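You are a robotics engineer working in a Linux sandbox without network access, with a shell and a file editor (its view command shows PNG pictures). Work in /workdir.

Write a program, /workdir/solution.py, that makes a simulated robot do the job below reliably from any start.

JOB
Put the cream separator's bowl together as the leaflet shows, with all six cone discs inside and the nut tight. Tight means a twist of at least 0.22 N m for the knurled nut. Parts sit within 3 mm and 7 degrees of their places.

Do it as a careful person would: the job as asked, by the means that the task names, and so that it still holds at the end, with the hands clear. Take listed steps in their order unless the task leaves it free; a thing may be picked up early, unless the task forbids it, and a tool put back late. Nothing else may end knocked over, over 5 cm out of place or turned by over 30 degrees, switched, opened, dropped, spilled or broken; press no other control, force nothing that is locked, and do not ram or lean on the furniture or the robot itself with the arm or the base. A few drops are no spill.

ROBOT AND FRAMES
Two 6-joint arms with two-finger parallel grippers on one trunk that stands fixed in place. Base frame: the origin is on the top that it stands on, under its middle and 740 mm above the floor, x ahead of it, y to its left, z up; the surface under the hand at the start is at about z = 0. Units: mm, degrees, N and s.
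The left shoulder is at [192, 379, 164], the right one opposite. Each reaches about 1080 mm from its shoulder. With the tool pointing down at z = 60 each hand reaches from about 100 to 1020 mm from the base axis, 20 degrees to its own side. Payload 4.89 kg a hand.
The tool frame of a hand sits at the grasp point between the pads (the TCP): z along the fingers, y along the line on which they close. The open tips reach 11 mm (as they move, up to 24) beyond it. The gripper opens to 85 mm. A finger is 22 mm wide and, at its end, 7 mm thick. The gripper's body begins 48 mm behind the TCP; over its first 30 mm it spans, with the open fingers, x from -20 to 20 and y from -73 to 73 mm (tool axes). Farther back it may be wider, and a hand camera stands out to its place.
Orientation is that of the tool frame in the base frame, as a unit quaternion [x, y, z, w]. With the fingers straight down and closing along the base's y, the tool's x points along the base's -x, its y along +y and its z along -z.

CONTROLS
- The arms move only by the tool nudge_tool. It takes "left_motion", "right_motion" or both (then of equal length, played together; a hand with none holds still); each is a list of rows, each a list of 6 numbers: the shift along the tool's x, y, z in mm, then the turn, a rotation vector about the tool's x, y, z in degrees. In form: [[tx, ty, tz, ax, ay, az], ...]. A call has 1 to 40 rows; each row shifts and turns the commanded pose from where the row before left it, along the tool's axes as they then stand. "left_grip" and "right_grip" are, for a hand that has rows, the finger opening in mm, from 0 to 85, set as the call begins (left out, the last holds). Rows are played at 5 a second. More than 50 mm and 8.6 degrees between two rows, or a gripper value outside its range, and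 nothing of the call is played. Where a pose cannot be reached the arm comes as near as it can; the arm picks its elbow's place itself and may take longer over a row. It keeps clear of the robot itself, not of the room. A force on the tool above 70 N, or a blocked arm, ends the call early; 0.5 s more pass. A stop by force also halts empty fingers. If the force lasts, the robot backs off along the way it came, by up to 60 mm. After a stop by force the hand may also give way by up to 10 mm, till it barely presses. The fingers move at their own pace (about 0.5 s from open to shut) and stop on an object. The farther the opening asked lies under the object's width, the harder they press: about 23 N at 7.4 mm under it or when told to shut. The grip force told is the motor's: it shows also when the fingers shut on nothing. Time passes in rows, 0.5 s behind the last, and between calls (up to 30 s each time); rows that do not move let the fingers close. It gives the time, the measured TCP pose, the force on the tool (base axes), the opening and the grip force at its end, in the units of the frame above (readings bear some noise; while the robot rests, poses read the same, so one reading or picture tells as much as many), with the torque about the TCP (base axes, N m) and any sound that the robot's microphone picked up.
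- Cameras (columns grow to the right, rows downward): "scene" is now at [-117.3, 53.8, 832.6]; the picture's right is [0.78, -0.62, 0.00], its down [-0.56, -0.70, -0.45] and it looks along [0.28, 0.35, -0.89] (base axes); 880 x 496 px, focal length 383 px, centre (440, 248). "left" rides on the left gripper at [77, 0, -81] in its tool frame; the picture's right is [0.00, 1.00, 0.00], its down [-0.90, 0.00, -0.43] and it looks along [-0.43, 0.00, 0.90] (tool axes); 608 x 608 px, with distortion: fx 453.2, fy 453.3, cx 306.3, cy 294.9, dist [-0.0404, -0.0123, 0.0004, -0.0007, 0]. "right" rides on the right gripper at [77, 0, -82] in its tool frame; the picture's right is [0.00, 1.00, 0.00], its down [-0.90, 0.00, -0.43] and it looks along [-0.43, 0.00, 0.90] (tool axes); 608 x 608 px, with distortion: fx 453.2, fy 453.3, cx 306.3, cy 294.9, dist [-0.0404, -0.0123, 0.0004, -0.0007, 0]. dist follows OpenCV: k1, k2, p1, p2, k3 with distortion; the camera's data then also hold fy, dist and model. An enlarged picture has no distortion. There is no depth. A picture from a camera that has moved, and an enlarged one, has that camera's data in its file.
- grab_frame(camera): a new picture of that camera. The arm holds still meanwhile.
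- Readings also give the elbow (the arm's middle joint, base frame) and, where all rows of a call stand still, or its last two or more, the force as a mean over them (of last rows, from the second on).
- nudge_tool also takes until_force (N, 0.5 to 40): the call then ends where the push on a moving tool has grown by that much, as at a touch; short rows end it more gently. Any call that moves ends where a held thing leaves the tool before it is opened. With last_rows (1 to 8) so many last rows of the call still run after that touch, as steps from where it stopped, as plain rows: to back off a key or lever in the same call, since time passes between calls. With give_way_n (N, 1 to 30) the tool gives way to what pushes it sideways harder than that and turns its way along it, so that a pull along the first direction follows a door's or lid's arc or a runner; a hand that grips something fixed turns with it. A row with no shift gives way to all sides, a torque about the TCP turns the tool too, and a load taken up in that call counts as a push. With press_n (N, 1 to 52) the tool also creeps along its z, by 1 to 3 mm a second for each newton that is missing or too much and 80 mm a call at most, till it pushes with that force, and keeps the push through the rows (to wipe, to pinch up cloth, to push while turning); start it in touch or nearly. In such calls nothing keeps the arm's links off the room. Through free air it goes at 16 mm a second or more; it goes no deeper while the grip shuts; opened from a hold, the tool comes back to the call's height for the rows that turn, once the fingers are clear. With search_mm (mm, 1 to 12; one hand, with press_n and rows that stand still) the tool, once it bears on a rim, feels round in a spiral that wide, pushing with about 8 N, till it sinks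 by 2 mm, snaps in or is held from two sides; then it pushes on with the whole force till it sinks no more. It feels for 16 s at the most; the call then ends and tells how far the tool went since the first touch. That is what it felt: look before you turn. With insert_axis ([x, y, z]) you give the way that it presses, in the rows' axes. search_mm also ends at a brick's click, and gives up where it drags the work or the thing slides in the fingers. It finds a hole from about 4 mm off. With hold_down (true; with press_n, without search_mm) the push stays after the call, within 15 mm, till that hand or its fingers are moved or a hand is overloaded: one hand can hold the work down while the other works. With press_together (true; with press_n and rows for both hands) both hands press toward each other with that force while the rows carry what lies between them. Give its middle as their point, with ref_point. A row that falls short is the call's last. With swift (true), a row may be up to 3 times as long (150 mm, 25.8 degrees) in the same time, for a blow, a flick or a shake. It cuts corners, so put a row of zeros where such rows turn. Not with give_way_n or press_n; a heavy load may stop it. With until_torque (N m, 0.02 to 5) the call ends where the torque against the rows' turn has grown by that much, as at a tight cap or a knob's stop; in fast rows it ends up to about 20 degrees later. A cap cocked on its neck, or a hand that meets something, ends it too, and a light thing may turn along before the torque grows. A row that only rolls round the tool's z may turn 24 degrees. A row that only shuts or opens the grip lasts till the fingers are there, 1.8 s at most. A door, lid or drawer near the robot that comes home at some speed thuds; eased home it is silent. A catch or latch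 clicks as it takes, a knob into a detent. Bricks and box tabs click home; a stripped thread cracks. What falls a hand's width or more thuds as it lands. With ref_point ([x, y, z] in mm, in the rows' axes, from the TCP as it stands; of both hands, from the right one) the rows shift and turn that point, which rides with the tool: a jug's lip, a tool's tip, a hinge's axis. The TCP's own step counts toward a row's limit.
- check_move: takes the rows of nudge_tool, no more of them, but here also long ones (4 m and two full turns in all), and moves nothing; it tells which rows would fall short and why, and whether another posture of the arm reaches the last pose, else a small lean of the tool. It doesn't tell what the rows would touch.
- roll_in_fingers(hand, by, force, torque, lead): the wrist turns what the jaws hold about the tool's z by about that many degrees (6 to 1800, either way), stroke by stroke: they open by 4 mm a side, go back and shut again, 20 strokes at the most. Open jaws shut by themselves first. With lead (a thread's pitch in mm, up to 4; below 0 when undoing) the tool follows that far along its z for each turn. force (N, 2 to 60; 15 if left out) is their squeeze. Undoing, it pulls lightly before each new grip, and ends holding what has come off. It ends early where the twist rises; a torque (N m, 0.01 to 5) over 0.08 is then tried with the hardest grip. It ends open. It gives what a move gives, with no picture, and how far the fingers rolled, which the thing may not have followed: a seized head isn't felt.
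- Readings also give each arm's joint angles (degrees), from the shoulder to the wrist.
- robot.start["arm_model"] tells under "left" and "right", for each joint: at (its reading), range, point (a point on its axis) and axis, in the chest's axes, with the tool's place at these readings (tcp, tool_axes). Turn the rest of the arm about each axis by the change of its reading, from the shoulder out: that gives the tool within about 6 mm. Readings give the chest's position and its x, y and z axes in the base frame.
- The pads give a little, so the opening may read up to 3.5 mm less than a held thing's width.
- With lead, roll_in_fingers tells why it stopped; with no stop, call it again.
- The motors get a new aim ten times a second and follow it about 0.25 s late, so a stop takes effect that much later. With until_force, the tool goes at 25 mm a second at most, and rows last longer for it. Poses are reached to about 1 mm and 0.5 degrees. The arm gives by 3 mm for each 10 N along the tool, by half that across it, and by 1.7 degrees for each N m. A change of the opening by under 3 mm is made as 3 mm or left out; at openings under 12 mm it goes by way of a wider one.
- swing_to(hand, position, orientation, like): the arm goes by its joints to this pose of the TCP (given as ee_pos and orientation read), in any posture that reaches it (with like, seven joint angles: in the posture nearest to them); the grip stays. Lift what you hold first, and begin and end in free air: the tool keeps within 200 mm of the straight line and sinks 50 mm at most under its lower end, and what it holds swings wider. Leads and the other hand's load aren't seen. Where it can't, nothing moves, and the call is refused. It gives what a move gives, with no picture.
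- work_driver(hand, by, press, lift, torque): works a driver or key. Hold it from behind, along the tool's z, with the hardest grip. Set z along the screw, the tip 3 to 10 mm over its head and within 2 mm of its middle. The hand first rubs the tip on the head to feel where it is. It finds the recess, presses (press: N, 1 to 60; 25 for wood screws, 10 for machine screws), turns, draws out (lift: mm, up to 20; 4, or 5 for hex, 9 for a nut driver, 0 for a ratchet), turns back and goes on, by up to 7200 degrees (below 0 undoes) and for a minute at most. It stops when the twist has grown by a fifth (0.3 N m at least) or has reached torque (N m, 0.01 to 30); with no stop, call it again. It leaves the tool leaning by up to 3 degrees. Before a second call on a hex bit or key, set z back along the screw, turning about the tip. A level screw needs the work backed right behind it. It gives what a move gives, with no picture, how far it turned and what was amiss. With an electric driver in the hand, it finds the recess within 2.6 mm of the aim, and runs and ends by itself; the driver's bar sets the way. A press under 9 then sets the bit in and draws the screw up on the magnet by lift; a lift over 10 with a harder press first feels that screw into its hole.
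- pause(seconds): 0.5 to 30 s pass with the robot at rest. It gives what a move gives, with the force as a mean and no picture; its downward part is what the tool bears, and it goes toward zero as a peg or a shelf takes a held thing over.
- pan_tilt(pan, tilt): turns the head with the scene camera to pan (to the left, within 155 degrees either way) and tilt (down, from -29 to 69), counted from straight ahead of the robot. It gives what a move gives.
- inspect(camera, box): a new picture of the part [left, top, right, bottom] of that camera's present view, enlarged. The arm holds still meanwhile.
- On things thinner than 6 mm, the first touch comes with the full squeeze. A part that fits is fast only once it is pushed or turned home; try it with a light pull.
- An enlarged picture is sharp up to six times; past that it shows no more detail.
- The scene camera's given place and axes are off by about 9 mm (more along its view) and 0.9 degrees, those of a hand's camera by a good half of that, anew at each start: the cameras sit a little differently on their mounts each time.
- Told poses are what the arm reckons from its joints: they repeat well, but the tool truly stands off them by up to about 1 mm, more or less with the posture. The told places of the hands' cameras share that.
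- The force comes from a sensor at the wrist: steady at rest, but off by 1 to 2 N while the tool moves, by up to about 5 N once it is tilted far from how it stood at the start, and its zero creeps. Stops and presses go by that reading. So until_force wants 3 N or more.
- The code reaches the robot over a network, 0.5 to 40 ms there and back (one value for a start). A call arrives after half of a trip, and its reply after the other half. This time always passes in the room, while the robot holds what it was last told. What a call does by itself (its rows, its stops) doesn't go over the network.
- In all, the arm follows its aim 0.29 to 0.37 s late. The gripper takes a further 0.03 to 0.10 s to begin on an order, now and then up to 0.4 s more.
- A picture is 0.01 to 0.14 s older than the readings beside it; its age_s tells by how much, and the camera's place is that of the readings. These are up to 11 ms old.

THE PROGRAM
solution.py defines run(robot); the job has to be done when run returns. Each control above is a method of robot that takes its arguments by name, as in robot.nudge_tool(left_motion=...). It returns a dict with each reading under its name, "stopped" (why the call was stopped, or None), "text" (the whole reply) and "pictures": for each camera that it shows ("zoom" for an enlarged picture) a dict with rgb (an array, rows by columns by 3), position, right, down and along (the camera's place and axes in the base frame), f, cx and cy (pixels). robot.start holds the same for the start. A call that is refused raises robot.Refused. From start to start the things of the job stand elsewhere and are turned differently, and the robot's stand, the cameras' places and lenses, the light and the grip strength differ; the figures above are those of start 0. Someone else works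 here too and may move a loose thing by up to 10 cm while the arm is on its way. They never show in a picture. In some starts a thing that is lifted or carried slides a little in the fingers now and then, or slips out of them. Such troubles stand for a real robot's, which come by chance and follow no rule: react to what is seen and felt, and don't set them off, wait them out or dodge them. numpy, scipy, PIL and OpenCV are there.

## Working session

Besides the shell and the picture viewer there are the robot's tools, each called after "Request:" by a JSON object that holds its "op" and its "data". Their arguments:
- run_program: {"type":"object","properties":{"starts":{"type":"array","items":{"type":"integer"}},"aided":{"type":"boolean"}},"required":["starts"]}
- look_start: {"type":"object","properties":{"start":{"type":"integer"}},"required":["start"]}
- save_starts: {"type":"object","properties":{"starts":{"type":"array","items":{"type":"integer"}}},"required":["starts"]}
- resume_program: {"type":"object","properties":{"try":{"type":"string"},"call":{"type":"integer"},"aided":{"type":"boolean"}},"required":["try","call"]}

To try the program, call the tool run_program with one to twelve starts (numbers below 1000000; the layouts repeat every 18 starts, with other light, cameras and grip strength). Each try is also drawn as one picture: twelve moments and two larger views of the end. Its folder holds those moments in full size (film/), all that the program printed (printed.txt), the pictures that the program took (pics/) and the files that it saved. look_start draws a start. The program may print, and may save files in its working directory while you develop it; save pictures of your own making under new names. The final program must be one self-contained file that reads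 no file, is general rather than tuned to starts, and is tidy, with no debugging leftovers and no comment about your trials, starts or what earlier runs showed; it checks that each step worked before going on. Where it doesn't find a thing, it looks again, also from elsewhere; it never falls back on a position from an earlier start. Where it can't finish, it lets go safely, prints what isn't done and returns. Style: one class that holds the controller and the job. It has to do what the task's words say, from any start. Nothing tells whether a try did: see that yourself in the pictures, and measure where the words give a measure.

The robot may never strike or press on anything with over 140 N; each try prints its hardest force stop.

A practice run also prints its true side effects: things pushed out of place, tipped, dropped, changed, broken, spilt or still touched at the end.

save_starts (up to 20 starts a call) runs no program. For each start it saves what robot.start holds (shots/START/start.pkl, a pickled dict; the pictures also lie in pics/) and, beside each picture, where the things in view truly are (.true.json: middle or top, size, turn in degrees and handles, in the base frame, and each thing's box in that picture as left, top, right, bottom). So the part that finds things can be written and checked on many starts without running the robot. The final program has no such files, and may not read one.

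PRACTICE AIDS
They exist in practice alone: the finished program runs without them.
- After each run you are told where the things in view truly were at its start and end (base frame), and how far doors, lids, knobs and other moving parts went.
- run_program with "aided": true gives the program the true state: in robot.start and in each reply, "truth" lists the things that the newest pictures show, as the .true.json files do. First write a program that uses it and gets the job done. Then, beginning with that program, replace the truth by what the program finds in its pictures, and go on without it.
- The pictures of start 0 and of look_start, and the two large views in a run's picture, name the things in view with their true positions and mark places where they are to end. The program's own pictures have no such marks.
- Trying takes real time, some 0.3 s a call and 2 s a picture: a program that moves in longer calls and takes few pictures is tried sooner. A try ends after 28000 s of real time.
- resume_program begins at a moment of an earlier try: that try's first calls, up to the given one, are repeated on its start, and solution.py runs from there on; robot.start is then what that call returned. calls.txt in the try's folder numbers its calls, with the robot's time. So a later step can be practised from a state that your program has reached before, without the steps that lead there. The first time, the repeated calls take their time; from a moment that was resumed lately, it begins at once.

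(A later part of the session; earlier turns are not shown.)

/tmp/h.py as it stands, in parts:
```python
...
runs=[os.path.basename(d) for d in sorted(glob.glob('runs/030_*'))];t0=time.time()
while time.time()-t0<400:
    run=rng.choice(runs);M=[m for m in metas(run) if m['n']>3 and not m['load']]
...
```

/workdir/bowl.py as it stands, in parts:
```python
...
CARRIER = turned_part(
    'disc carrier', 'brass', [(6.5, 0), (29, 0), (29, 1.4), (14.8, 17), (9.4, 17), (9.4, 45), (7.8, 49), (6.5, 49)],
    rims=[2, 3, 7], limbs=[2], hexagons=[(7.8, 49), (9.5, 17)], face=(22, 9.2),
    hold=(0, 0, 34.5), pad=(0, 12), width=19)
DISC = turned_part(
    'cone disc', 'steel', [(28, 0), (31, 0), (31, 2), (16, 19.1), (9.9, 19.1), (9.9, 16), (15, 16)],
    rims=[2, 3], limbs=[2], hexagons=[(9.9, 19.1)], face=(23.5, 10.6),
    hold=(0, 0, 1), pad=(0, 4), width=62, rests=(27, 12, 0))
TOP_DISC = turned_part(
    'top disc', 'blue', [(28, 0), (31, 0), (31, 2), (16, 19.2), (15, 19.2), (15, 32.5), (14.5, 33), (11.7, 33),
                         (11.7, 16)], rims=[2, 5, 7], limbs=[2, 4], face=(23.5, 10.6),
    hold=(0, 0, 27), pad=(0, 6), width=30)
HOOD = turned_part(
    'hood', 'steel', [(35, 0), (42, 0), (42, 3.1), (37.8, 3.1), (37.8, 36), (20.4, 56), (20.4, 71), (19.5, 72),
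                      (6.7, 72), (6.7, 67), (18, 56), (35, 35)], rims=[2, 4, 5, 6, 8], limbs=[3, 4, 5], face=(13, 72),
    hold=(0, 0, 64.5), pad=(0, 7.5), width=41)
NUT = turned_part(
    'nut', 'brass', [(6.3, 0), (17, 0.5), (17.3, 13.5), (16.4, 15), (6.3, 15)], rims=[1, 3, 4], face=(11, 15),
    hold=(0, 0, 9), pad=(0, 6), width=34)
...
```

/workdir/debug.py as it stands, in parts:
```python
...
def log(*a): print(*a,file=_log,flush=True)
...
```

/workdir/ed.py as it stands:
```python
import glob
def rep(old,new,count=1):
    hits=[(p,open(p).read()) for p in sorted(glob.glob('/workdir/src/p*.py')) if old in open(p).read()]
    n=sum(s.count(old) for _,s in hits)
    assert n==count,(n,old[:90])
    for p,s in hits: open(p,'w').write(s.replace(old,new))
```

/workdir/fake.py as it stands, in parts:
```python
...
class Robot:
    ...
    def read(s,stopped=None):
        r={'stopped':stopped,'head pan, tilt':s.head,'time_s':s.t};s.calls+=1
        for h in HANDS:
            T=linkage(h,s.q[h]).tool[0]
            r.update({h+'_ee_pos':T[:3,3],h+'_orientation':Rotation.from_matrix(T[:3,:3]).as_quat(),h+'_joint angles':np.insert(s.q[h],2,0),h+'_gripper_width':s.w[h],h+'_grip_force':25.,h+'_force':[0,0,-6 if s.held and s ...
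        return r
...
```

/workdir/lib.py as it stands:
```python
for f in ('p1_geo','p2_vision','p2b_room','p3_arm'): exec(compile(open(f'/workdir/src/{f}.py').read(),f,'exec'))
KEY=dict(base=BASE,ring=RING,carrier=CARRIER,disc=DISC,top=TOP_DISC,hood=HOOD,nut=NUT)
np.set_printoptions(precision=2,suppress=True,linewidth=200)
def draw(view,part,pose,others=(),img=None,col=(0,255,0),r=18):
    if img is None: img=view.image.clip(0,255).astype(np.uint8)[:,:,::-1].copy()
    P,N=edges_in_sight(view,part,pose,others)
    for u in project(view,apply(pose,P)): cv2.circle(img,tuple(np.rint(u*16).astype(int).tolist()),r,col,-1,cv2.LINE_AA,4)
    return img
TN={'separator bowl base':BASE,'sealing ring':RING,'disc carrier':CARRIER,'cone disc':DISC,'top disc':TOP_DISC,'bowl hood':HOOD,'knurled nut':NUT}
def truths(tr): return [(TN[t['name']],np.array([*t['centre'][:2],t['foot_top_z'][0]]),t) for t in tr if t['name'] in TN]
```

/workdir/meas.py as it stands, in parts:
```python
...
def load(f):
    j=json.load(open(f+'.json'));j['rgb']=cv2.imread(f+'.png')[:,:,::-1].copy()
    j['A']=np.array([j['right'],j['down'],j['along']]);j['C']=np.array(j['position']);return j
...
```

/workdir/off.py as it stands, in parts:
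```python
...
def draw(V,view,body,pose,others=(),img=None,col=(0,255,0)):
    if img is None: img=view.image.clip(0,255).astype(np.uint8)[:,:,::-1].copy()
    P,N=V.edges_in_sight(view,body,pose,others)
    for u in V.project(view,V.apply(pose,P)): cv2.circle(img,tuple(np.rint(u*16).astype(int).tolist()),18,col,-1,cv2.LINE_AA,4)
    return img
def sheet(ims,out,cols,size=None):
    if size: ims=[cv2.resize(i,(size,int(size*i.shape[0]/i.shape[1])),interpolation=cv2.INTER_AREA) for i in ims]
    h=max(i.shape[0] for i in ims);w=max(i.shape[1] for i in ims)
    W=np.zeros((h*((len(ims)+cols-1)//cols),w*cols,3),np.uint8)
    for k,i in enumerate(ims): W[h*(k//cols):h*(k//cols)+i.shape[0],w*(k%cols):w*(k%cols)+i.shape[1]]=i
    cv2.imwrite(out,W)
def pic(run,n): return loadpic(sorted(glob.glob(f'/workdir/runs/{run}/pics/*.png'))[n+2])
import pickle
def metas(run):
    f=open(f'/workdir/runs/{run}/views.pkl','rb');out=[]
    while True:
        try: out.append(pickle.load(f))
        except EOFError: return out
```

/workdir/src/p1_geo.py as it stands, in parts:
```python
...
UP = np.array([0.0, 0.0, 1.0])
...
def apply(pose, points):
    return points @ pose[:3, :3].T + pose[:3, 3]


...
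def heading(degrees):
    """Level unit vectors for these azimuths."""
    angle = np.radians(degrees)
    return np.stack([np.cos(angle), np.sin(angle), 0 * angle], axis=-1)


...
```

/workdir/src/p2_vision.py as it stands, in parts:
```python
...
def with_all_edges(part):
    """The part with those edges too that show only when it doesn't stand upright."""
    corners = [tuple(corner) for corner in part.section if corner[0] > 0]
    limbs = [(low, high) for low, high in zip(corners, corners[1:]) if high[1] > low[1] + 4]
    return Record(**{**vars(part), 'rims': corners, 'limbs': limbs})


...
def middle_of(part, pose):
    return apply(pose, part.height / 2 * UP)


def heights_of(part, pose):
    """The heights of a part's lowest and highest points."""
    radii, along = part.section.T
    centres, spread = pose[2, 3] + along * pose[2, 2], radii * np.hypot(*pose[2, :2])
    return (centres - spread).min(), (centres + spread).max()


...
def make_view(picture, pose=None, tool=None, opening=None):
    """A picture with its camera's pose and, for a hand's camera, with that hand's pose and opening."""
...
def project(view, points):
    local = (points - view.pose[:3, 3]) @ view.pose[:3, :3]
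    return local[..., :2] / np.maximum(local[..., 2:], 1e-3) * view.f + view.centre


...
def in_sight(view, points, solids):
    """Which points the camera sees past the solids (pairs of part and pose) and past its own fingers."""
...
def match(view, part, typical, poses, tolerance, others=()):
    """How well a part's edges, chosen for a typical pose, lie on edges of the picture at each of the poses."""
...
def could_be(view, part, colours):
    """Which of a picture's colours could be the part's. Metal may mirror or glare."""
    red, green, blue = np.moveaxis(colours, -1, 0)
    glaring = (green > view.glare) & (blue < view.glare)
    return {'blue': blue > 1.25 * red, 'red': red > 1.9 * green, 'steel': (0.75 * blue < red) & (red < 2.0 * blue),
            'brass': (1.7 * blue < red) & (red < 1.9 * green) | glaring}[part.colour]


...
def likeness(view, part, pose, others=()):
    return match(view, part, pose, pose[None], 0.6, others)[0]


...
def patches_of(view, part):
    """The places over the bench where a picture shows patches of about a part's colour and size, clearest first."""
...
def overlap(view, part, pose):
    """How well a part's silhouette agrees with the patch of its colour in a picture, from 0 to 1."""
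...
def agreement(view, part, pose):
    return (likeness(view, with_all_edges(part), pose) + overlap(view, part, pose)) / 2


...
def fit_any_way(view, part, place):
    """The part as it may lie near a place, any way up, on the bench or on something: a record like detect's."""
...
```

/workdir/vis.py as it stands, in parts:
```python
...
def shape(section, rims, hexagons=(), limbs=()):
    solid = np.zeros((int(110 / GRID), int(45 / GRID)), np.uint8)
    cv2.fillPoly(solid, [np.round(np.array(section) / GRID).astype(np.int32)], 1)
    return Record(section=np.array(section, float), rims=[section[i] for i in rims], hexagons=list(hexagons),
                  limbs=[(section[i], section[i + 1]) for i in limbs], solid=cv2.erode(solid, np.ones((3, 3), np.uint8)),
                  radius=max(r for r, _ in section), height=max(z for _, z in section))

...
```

```bash
cd /workdir; cat > /tmp/i.py <<'EOF'
import sys;sys.path.insert(0,'/workdir')
exec(open('/workdir/lib.py').read())
from off import pic,metas,sheet
C=[(TOP_DISC,268,11),(TOP_DISC,258,4),(TOP_DISC,256,44),(TOP_DISC,259,125),(HOOD,256,44),(HOOD,256,17),(HOOD,264,59),(HOOD,264,11),(DISC,264,35),(DISC,268,9),(DISC,256,10),(CARRIER,269,8),(CARRIER,259,230),(CARRIER,259,6),(CARRIER,256,10),(CARRIER,258,9),(NUT,258,11),(NUT,259,163),(NUT,268,9),(NUT,259,12)]
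ims=[]
for part,r,n in C:
    run=f'030_start{r}';m=[m for m in metas(run) if m['n']==n][0];v=make_view(pic(run,n),m['pose'],m['tool'],m['opening'])
    same=[np.array(t['centre']) for t in m['truth'] if t['name'] in TN and (TN[t['name']].colour==part.colour)]
    P=[p for p in patches_of(v,part) if all(np.linalg.norm((p-c)[:2])>50 for c in same)][:2]
    f=max((fit_any_way(v,part,p) for p in P),key=lambda f:f.score)
    a=draw(v,with_all_edges(part),f.pose,r=30);a=cv2.resize(a,(300,int(300*a.shape[0]/a.shape[1])),interpolation=cv2.INTER_AREA)
    cv2.putText(a,f'{part.name[:8]} {f.score:.2f} {middle_of(part,f.pose).round()}',(0,12),0,.42,(0,255,255));ims.append(a)
sheet(ims,'pics/l.png',5)
EOF
python3 /tmp/i.py
```

```text
(no output)
```

View /workdir/pics/l.png

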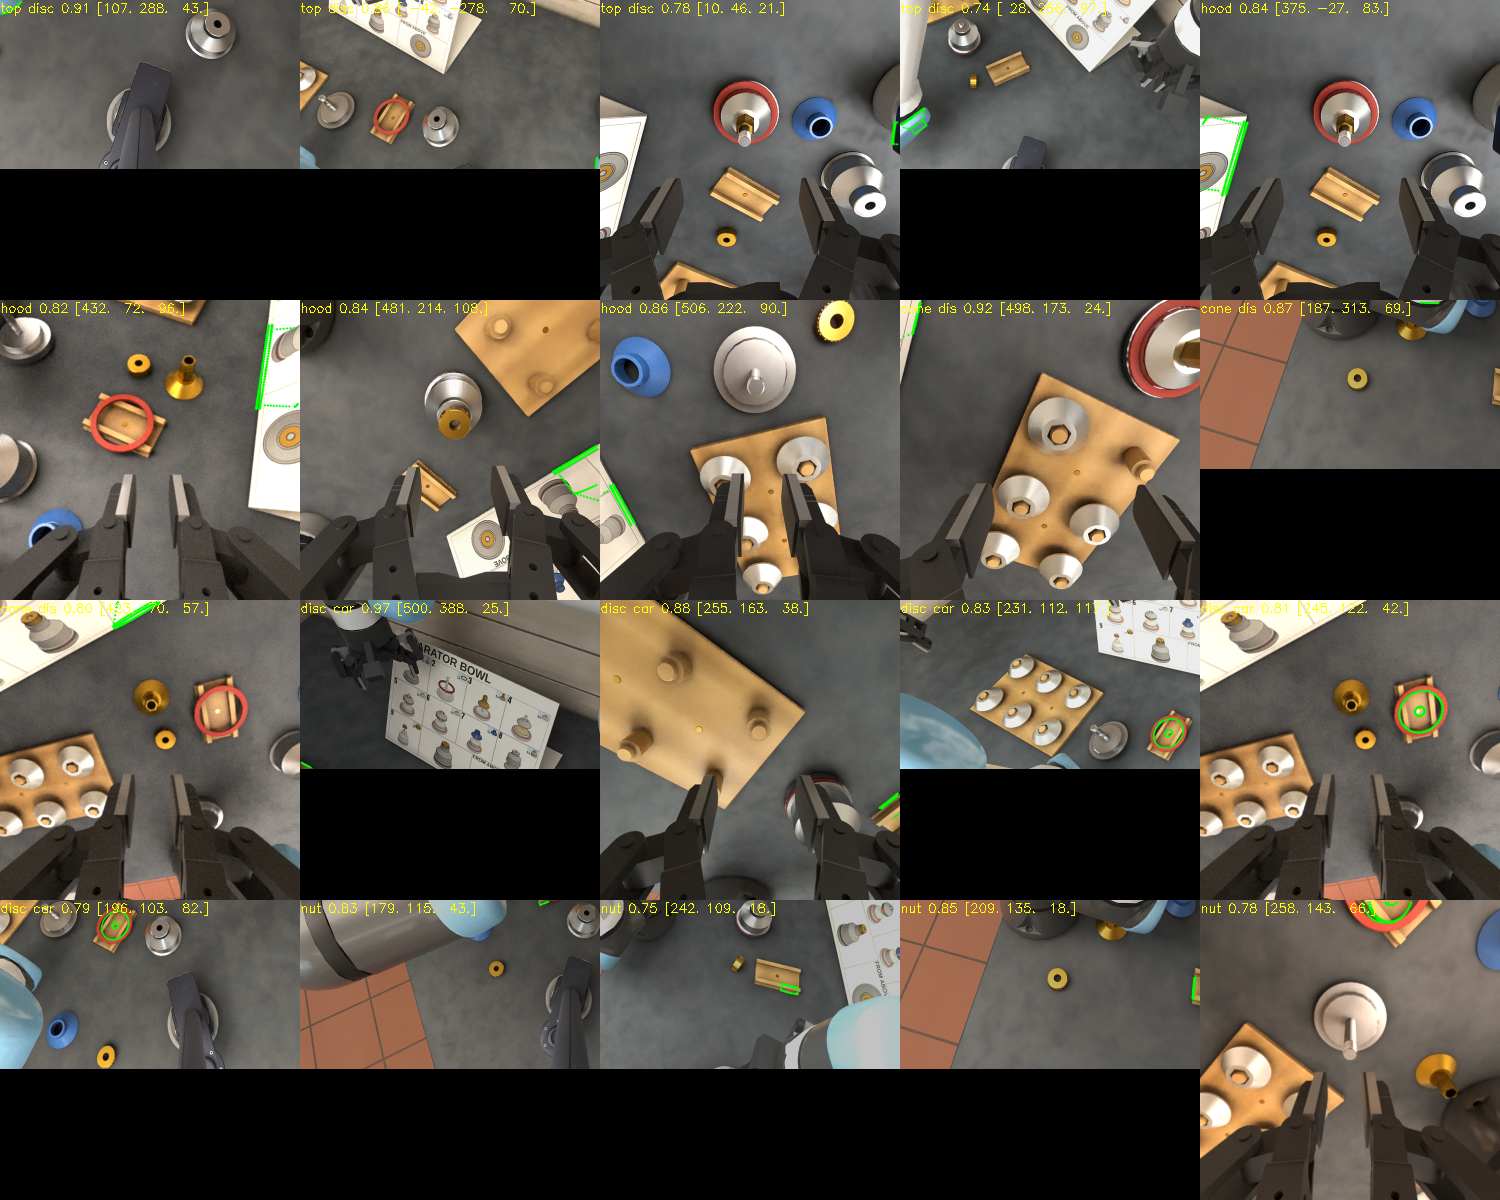

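```bash
cd /workdir; cat > /tmp/j.py <<'EOF'
import sys;sys.path.insert(0,'/workdir')
exec(open('/workdir/lib.py').read())
from off import pic,metas,sheet
import glob,os,pickle,collections
cases=pickle.load(open('/tmp/cases.pkl','rb'));seen=collections.Counter();ims=[]
for run,n,name,tilt,u,dist,head in cases:
    if name[:4] not in('knur','disc'): continue
    k=(run,name,tilt//4,head);seen[k]+=1
    if seen[k] not in (1,4): continue
    v=make_view(pic(run,n));r=int(80*v.f/dist)
    def crop(im): return cv2.resize(cv2.getRectSubPix(im,(2*r,2*r),tuple(map(float,u))),(125,125),interpolation=cv2.INTER_AREA)
    a=crop(v.image.clip(0,255).astype(np.uint8)[:,:,::-1].copy());cv2.putText(a,f'{run[-3:]} {n}',(0,10),0,.4,(0,255,0))
    s=v.smooth;wb=np.median(s.reshape(-1,3)[::7],axis=0);R,G,B=np.moveaxis(s*wb.mean()/wb,-1,0)
    g=np.log((G+2)/(B+2))
    col=np.zeros(s.shape,np.uint8)
    for t,c in ((.3,(90,0,0)),(.5,(255,0,0)),(.6,(0,160,0)),(.7,(0,255,255)),(.85,(255,255,255))): col[g>t]=c
    ims.append(np.vstack([a,crop(col)]))
sheet(ims,'pics/l.png',12)
EOF
python3 /tmp/j.py
```

```text
(no output)
```

View /workdir/pics/l.png

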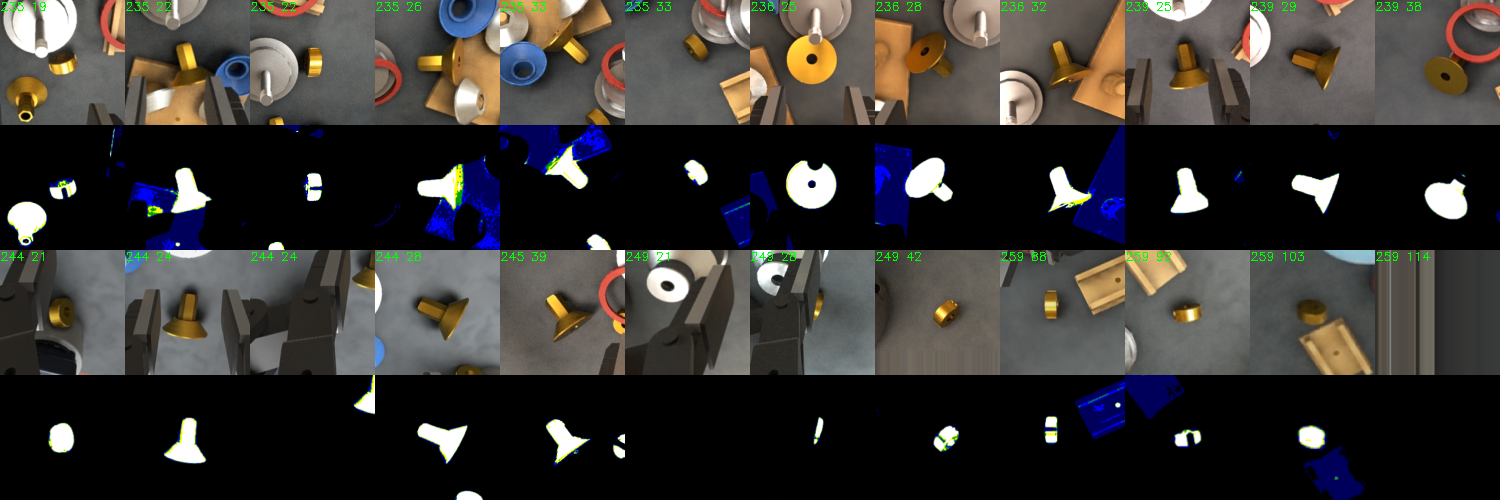

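```bash
cd /workdir
cat > /tmp/e2.py <<'EOF'
import sys;sys.path.insert(0,'/workdir')
from ed import rep
rep('''    return could_be(view, part, view.smooth) & ((part.colour != 'steel') | (view.smooth[..., 1] > 120))
''','''    """Where a picture plainly shows a part's colour, and not that of the stands, the bench or the robot."""
    red, green, blue = np.moveaxis(view.smooth, -1, 0)
    plain = {'blue': blue > 1.8 * red, 'red': red > 2.2 * blue, 'steel': green > 120,
             'brass': (green > 2 * blue) | (green > view.glare)}
    return could_be(view, part, view.smooth) & plain[part.colour]
''')
rep('''def agreement(view, part, pose):
    return (likeness(view, with_all_edges(part), pose) + overlap(view, part, pose)) / 2
''','''def agreement(view, part, pose):
    """How well a picture bears a pose out by edges and colour; one that is much out of sight or afloat counts less."""
    shown = in_sight(view, apply(pose, surface_of(part).reshape(-1, 3)), ()).mean()
    afloat = max(heights_of(part, pose)[0] - 25, 0) / 100
    return (likeness(view, with_all_edges(part), pose) + overlap(view, part, pose)) / 2 * min(shown + 0.15, 1) - afloat
''')
rep('''    turned = heading(np.arange(0, 361, 15))[:, None] * part.section[:, :1] + part.section[:, 1:] * UP
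    corners = np.rint(project(view, apply(pose, turned)).clip(-1e4, 1e4)).astype(np.int32)
''','''    corners = np.rint(project(view, apply(pose, surface_of(part))).clip(-1e4, 1e4)).astype(np.int32)
''')
rep('''def has_fallen(pose):''','''def surface_of(part):
    """The corners of a part's cross section, turned once round its axis."""
    return heading(np.arange(0, 361, 15))[:, None] * part.section[:, :1] + part.section[:, 1:] * UP


def has_fallen(pose):''')
EOF
python3 /tmp/e2.py
sed -i 's/^        P=\[p for p in patches_of(v,part) if all(np.linalg.norm((p-c)\[:2\])>50 for c in same)\]\[:2\]/        P=[p for p in patches_of(v,part) if all(np.linalg.norm((p-c)[:2])>50 for c in same)][:2]/; s/time.time()-t0<400/time.time()-t0<240/; s/out\[part.name\].append((round(f.score,2),round(likeness(v,with_all_edges(part),f.pose),2),n,run\[-3:\],m\[.n.\]))/out[part.name].append(f"{f.score:.2f} {run[-3:]}:{m[chr(110)]} {middle_of(part,f.pose).round()}")/' /tmp/h.py
(python3 /tmp/h.py 0 > /tmp/h0.txt & python3 /tmp/g.py seal,knur,top\ ,disc,bowl > /tmp/h1.txt; wait); cat /tmp/h0.txt; grep -v "top di" /tmp/h1.txt | cut -c1-100 | sed 's/ like [0-9.]*//; s/ [0-9.]*s$//'
```

```text
hood 23 ['0.66 259:200 [ 410. -565.   50.]', '0.56 259:6 [369. 556.  61.]', '0.55 260:40 [23. 97. 59.]', '0.54 268:12 [ 631. -107.   56.]', '0.53 264:30 [ 54. 284.  41.]']
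cone disc 24 ['0.63 256:57 [11. 45. 32.]', '0.60 259:6 [887. 739.  17.]', '0.55 258:4 [571. 204.  51.]', '0.52 256:17 [366. -35.  61.]', '0.51 260:40 [-44. 145.  26.]']
disc carrier 14 ['0.59 268:12 [ 665. -135.   22.]', '0.58 258:4 [338. -28.  40.]', '0.46 264:30 [259. 143.  38.]', '0.45 258:4 [407.  49.  41.]', '0.43 259:200 [486. -63.  62.]']
nut 16 ['0.59 256:17 [445.  22.  17.]', '0.54 258:4 [326. -26.  33.]', '0.51 264:30 [341. 396.  14.]', '0.47 259:6 [637. 215.  33.]', '0.45 259:200 [360. -42.  18.]']
top disc 3 ['0.32 259:200 [503.  35.  51.]', '0.28 259:6 [539.  16.  55.]', '0.25 268:12 [538.  67.  28.]']
sealing ring 1 ['0.28 268:12 [759. 144.  42.]']
234 34 sealin 19 d289 rank0 off22 score 0.58 dlean 34 [-8.  7. 13.]
234 34 bowl h 14 d281 rank1 off11 score 0.75 dlean -0 [-1.  0.  1.]
234 38 sealin 19 HEAD rank0 off32 score 0.40 dlean 10 [-21.  -7.   0.]
234 38 bowl h 14 HEAD rank2 off6 score 0.69 dlean 0 [-11.   1. -10.]
235 19 knurle 90 d303 rank1 off4 score 0.58 dlean -1 [ 1. -0.  1.]
235 21 knurle 90 d205 rank1 off2 score 0.62 dlean -0 [ 1. -0.  1.]
235 22 disc c 123 d313 rank0 off8 score 0.73 dlean 6 [ -6. -16.  27.]
235 24 disc c 123 d197 rank0 off14 score 0.86 dlean -0 [ 0.  0. -1.]
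235 25 knurle 90 d274 rank0 off2 score 0.72 dlean -1 [-1. -0.  1.]
235 26 sealin 25 d282 rank0 off11 score 0.81 dlean 38 [-12.   4.  19.]
235 29 disc c 123 d235 rank0 off27 score 0.52 dlean 16 [15. 22. 21.]
235 29 bowl h 29 d272 rank2 off0 score 0.65 dlean 0 [0. 1. 2.]
235 33 disc c 123 HEAD rank0 off24 score 0.67 dlean -6 [28. -2. -3.]
235 33 bowl h 29 HEAD rank3 off20 score 0.65 dlean 5 [14. -3. 18.]
235 33 knurle 90 HEAD rank1 off24 score 0.71 dlean -13 [26. -4.  2.]
236 25 disc c 141 d296 rank0 off4 score 0.91 dlean 11 [-0. -5.  0.]
236 27 disc c 141 d243 rank0 off14 score 0.66 dlean -1 [-3.  1. -1.]
236 28 disc c 113 d303 rank0 off13 score 0.76 dlean -0 [ 0. -1.  1.]
236 31 disc c 113 d289 rank0 off10 score 0.62 dlean -8 [-6.  2.  5.]
236 35 disc c 113 d315 rank0 off11 score 0.71 dlean 0 [ 0. -1.  1.]
239 25 disc c 113 d332 rank0 off12 score 0.67 dlean 15 [14. -3. 29.]
239 28 disc c 113 d260 rank0 off4 score 0.65 dlean 0 [-1. -0.  1.]
239 31 disc c 113 d333 rank0 off12 score 0.44 dlean 10 [-25.  -2.   3.]
239 34 bowl hood 129 no patch
239 38 disc c 113 HEAD rank0 off19 score 0.74 dlean 12 [ -3. -21.   3.]
239 38 bowl h 129 HEAD rank2 off21 score 0.63 dlean -0 [ -1. -23.  12.]
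244 21 knurle 104 d374 rank0 off3 score 0.81 dlean 0 [-1. -0.  0.]
244 23 knurle 104 d304 rank1 off1 score 0.81 dlean 1 [-0.  1.  0.]
244 24 disc c 113 d337 rank0 off10 score 0.57 dlean 13 [10. 10. 24.]
244 27 disc c 113 d247 rank0 off7 score 0.65 dlean 3 [ 2. -2.  9.]
244 28 knurle 104 d354 rank1 off2 score 0.66 dlean 1 [-0. -0.  0.]
244 30 disc c 113 d259 rank0 off5 score 0.59 dlean -0 [ 3.  9. 20.]
244 30 sealin 19 d289 rank0 off5 score 0.92 dlean -0 [ 2. -1. -5.]
244 33 sealin 13 d274 rank0 off34 score 0.41 dlean 77 [-11.  45.  19.]
244 33 bowl h 48 d233 rank1 off12 score 0.71 dlean -0 [-1.  0.  1.]
244 37 sealin 13 HEAD rank0 off14 score 0.44 dlean 4 [  7. -10.  -8.]
245 39 disc c 111 d300 rank0 off3 score 0.72 dlean -5 [5. 3. 3.]
249 21 knurled nut 90 no patch
249 26 knurle 90 d325 rank1 off5 score 0.72 dlean -1 [12. -7.  8.]
249 35 sealin 64 d261 rank0 off1 score 0.74 dlean -1 [ -6.  -1. -13.]
249 35 knurle 90 d327 rank1 off2 score 0.70 dlean -7 [ 4. -2.  2.]
249 38 sealin 21 d267 rank0 off19 score 0.90 dlean -0 [-1.  1.  0.]
249 42 sealin 21 HEAD rank0 off7 score 0.94 dlean 2 [ 0. -9.  2.]
249 42 bowl h 90 HEAD rank2 off34 score 0.38 dlean -4 [-3. 23.  4.]
249 42 knurle 90 HEAD rank1 off11 score 0.56 dlean -76 [ -0. -16.   6.]
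259 18 sealin 146 HEAD rank0 off18 score 0.90 dlean -0 [ 7. 19.  1.]
259 24 sealin 146 d377 rank0 off11 score 0.93 dlean 0 [ 1. -0.  1.]
259 29 sealin 146 d336 rank1 off22 score 0.75 dlean 36 [ -2. -10.  15.]
259 40 sealing ring 146 no patch
259 43 sealin 146 d268 rank0 off7 score 0.93 dlean -6 [-3. -1. -3.]
259 88 knurle 90 HEAD rank0 off17 score 0.71 dlean -5 [ 1. 16. 12.]
259 92 knurle 90 d447 rank1 off4 score 0.57 dlean -1 [ 0. -0.  1.]
259 98 knurle 90 d393 rank0 off2 score 0.65 dlean -4 [-1.  1.  9.]
259 104 knurle 90 HEAD rank0 off17 score 0.73 dlean -4 [ 5. 18.  2.]
259 113 knurle 90 d566 rank0 off0 score 0.03 dlean -70 [-8. -3. -4.]
259 131 knurle 90 HEAD rank8 off25 score 0.15 dlean -43 [ 8. 12.  1.]
```

```bash
cd /workdir; grep -h "^LOAD" runs/02[58]_*/log.txt runs/030_*/log.txt | python3 -c "
import sys,re,numpy as np,collections
d=collections.defaultdict(list)
for l in sys.stdin:
    m=re.match(r'LOAD moved \[(.*?)\] \[(.*?)\] (.*?) \[',l)
    a=np.array(m[1].split(),float);b=np.array(m[2].split(),float);d[m[3]].append((np.linalg.norm(a),np.hypot(*b[:2])))
for k,x in d.items(): x=np.array(x);print(k,len(x),np.sort(x[:,0])[::-1][:6].round(1),np.sort(x[:,1])[::-1][:6].round(1))
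"; grep -h "^TROUBLE" runs/02[58]_*/log.txt runs/030_*/log.txt | cut -d'|' -f1 | sed 's/[0-9]\+/N/g' | sort | uniq -c | sort -rn; grep -c slipped runs/02[58]_*/log.txt runs/030_*/log.txt | tr '\n' ' '
```

```text
sealing ring 38 [6.7 6.7 6.6 5.9 5.9 5.8] [9.1 4.9 3.7 3.  3.  2.2]
disc carrier 30 [6.5 6.5 1.5 1.4 1.3 1.2] [1.1 0.6 0.5 0.5 0.4 0.4]
cone disc 160 [10.1  8.5  4.9  3.7  2.1  1.9] [7.8 4.5 3.3 2.2 2.1 1.5]
top disc 21 [2.3 1.7 1.5 1.5 1.5 1.4] [2.6 1.  0.9 0.7 0.7 0.6]
hood 25 [6.5 6.3 5.3 3.1 1.7 1.5] [6.  0.9 0.9 0.9 0.7 0.6]
nut 21 [2.  1.4 1.3 1.2 1.1 1.1] [0.6 0.6 0.5 0.4 0.4 0.4]
base 8 [14.9  4.4  4.1  2.4  1.7  1.5] [16.9  4.9  4.4  0.6  0.4  0.2]
     21 TROUBLE the nut did not come tight 
     18 TROUBLE no clear way for the left hand 
      7 TROUBLE neither hand can get at the cone disc 
      6 TROUBLE the sealing ring slipped out of the fingers 
      6 TROUBLE the fingers missed the nut 
      6 TROUBLE the disc carrier stuck N mm above its place 
      6 TROUBLE neither hand can get at the sealing ring 
      5 TROUBLE the cone disc stuck N mm above its place 
      4 TROUBLE the nut slipped out of the fingers 
      3 TROUBLE the fingers shut on N mm, not on the disc carrier 
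      3 TROUBLE neither hand can get the sealing ring onto the spindle 
      2 TROUBLE the views of the nut do not agree 
      2 TROUBLE the sealing ring stuck N mm above its place 
      2 TROUBLE the nut is no longer where it was seen 
      2 TROUBLE the hood stuck N mm above its place 
      2 TROUBLE the fingers shut on N mm, not on the sealing ring 
      2 TROUBLE neither hand can get at the nut 
      1 TROUBLE the top disc slipped out of the fingers 
      1 TROUBLE the sealing ring is nowhere to be seen 
      1 TROUBLE the right hand cannot get at the sealing ring 
      1 TROUBLE the nut is nowhere to be seen 
      1 TROUBLE the left hand was stopped in row N (left hand): the held thing left the tool; the commanded pose is now the measured one 
      1 TROUBLE the left hand was stopped in row N (left hand): the force on the tool passed its limit at N N (the readings are from after the stop); the commanded pose is now the measured one 
      1 TROUBLE the fingers shut on N mm, not on the top disc 
      1 TROUBLE the disc carrier slipped out of the fingers 
      1 TROUBLE the disc carrier is no longer where it was seen 
      1 TROUBLE the cone disc is not on the spindle 
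      1 TROUBLE the cone disc cannot be made out in the fingers 
      1 TROUBLE the bowl is no longer where it was seen 
runs/025_start198/log.txt:0 runs/025_start199/log.txt:0 runs/025_start200/log.txt:0 runs/025_start202/log.txt:0 runs/025_start208/log.txt:1 runs/025_start211/log.txt:0 runs/028_start217/log.txt:1 runs/028_start219/log.txt:1 runs/028_start220/log.txt:0 runs/028_start221/log.txt:1 runs/028_start222/log.txt:0 runs/028_start223/log.txt:0 runs/028_start224/log.txt:0 runs/028_start225/log.txt:0 runs/028_start228/log.txt:0 runs/028_start230/log.txt:0 runs/028_start232/log.txt:1 runs/028_start233/log.txt:3 runs/030_start256/log.txt:0 runs/030_start257/log.txt:0 runs/030_start258/log.txt:0 runs/030_start259/log.txt:4 runs/030_start260/log.txt:0 runs/030_start264/log.txt:0 runs/030_start268/log.txt:0 runs/030_start269/log.txt:0 
```

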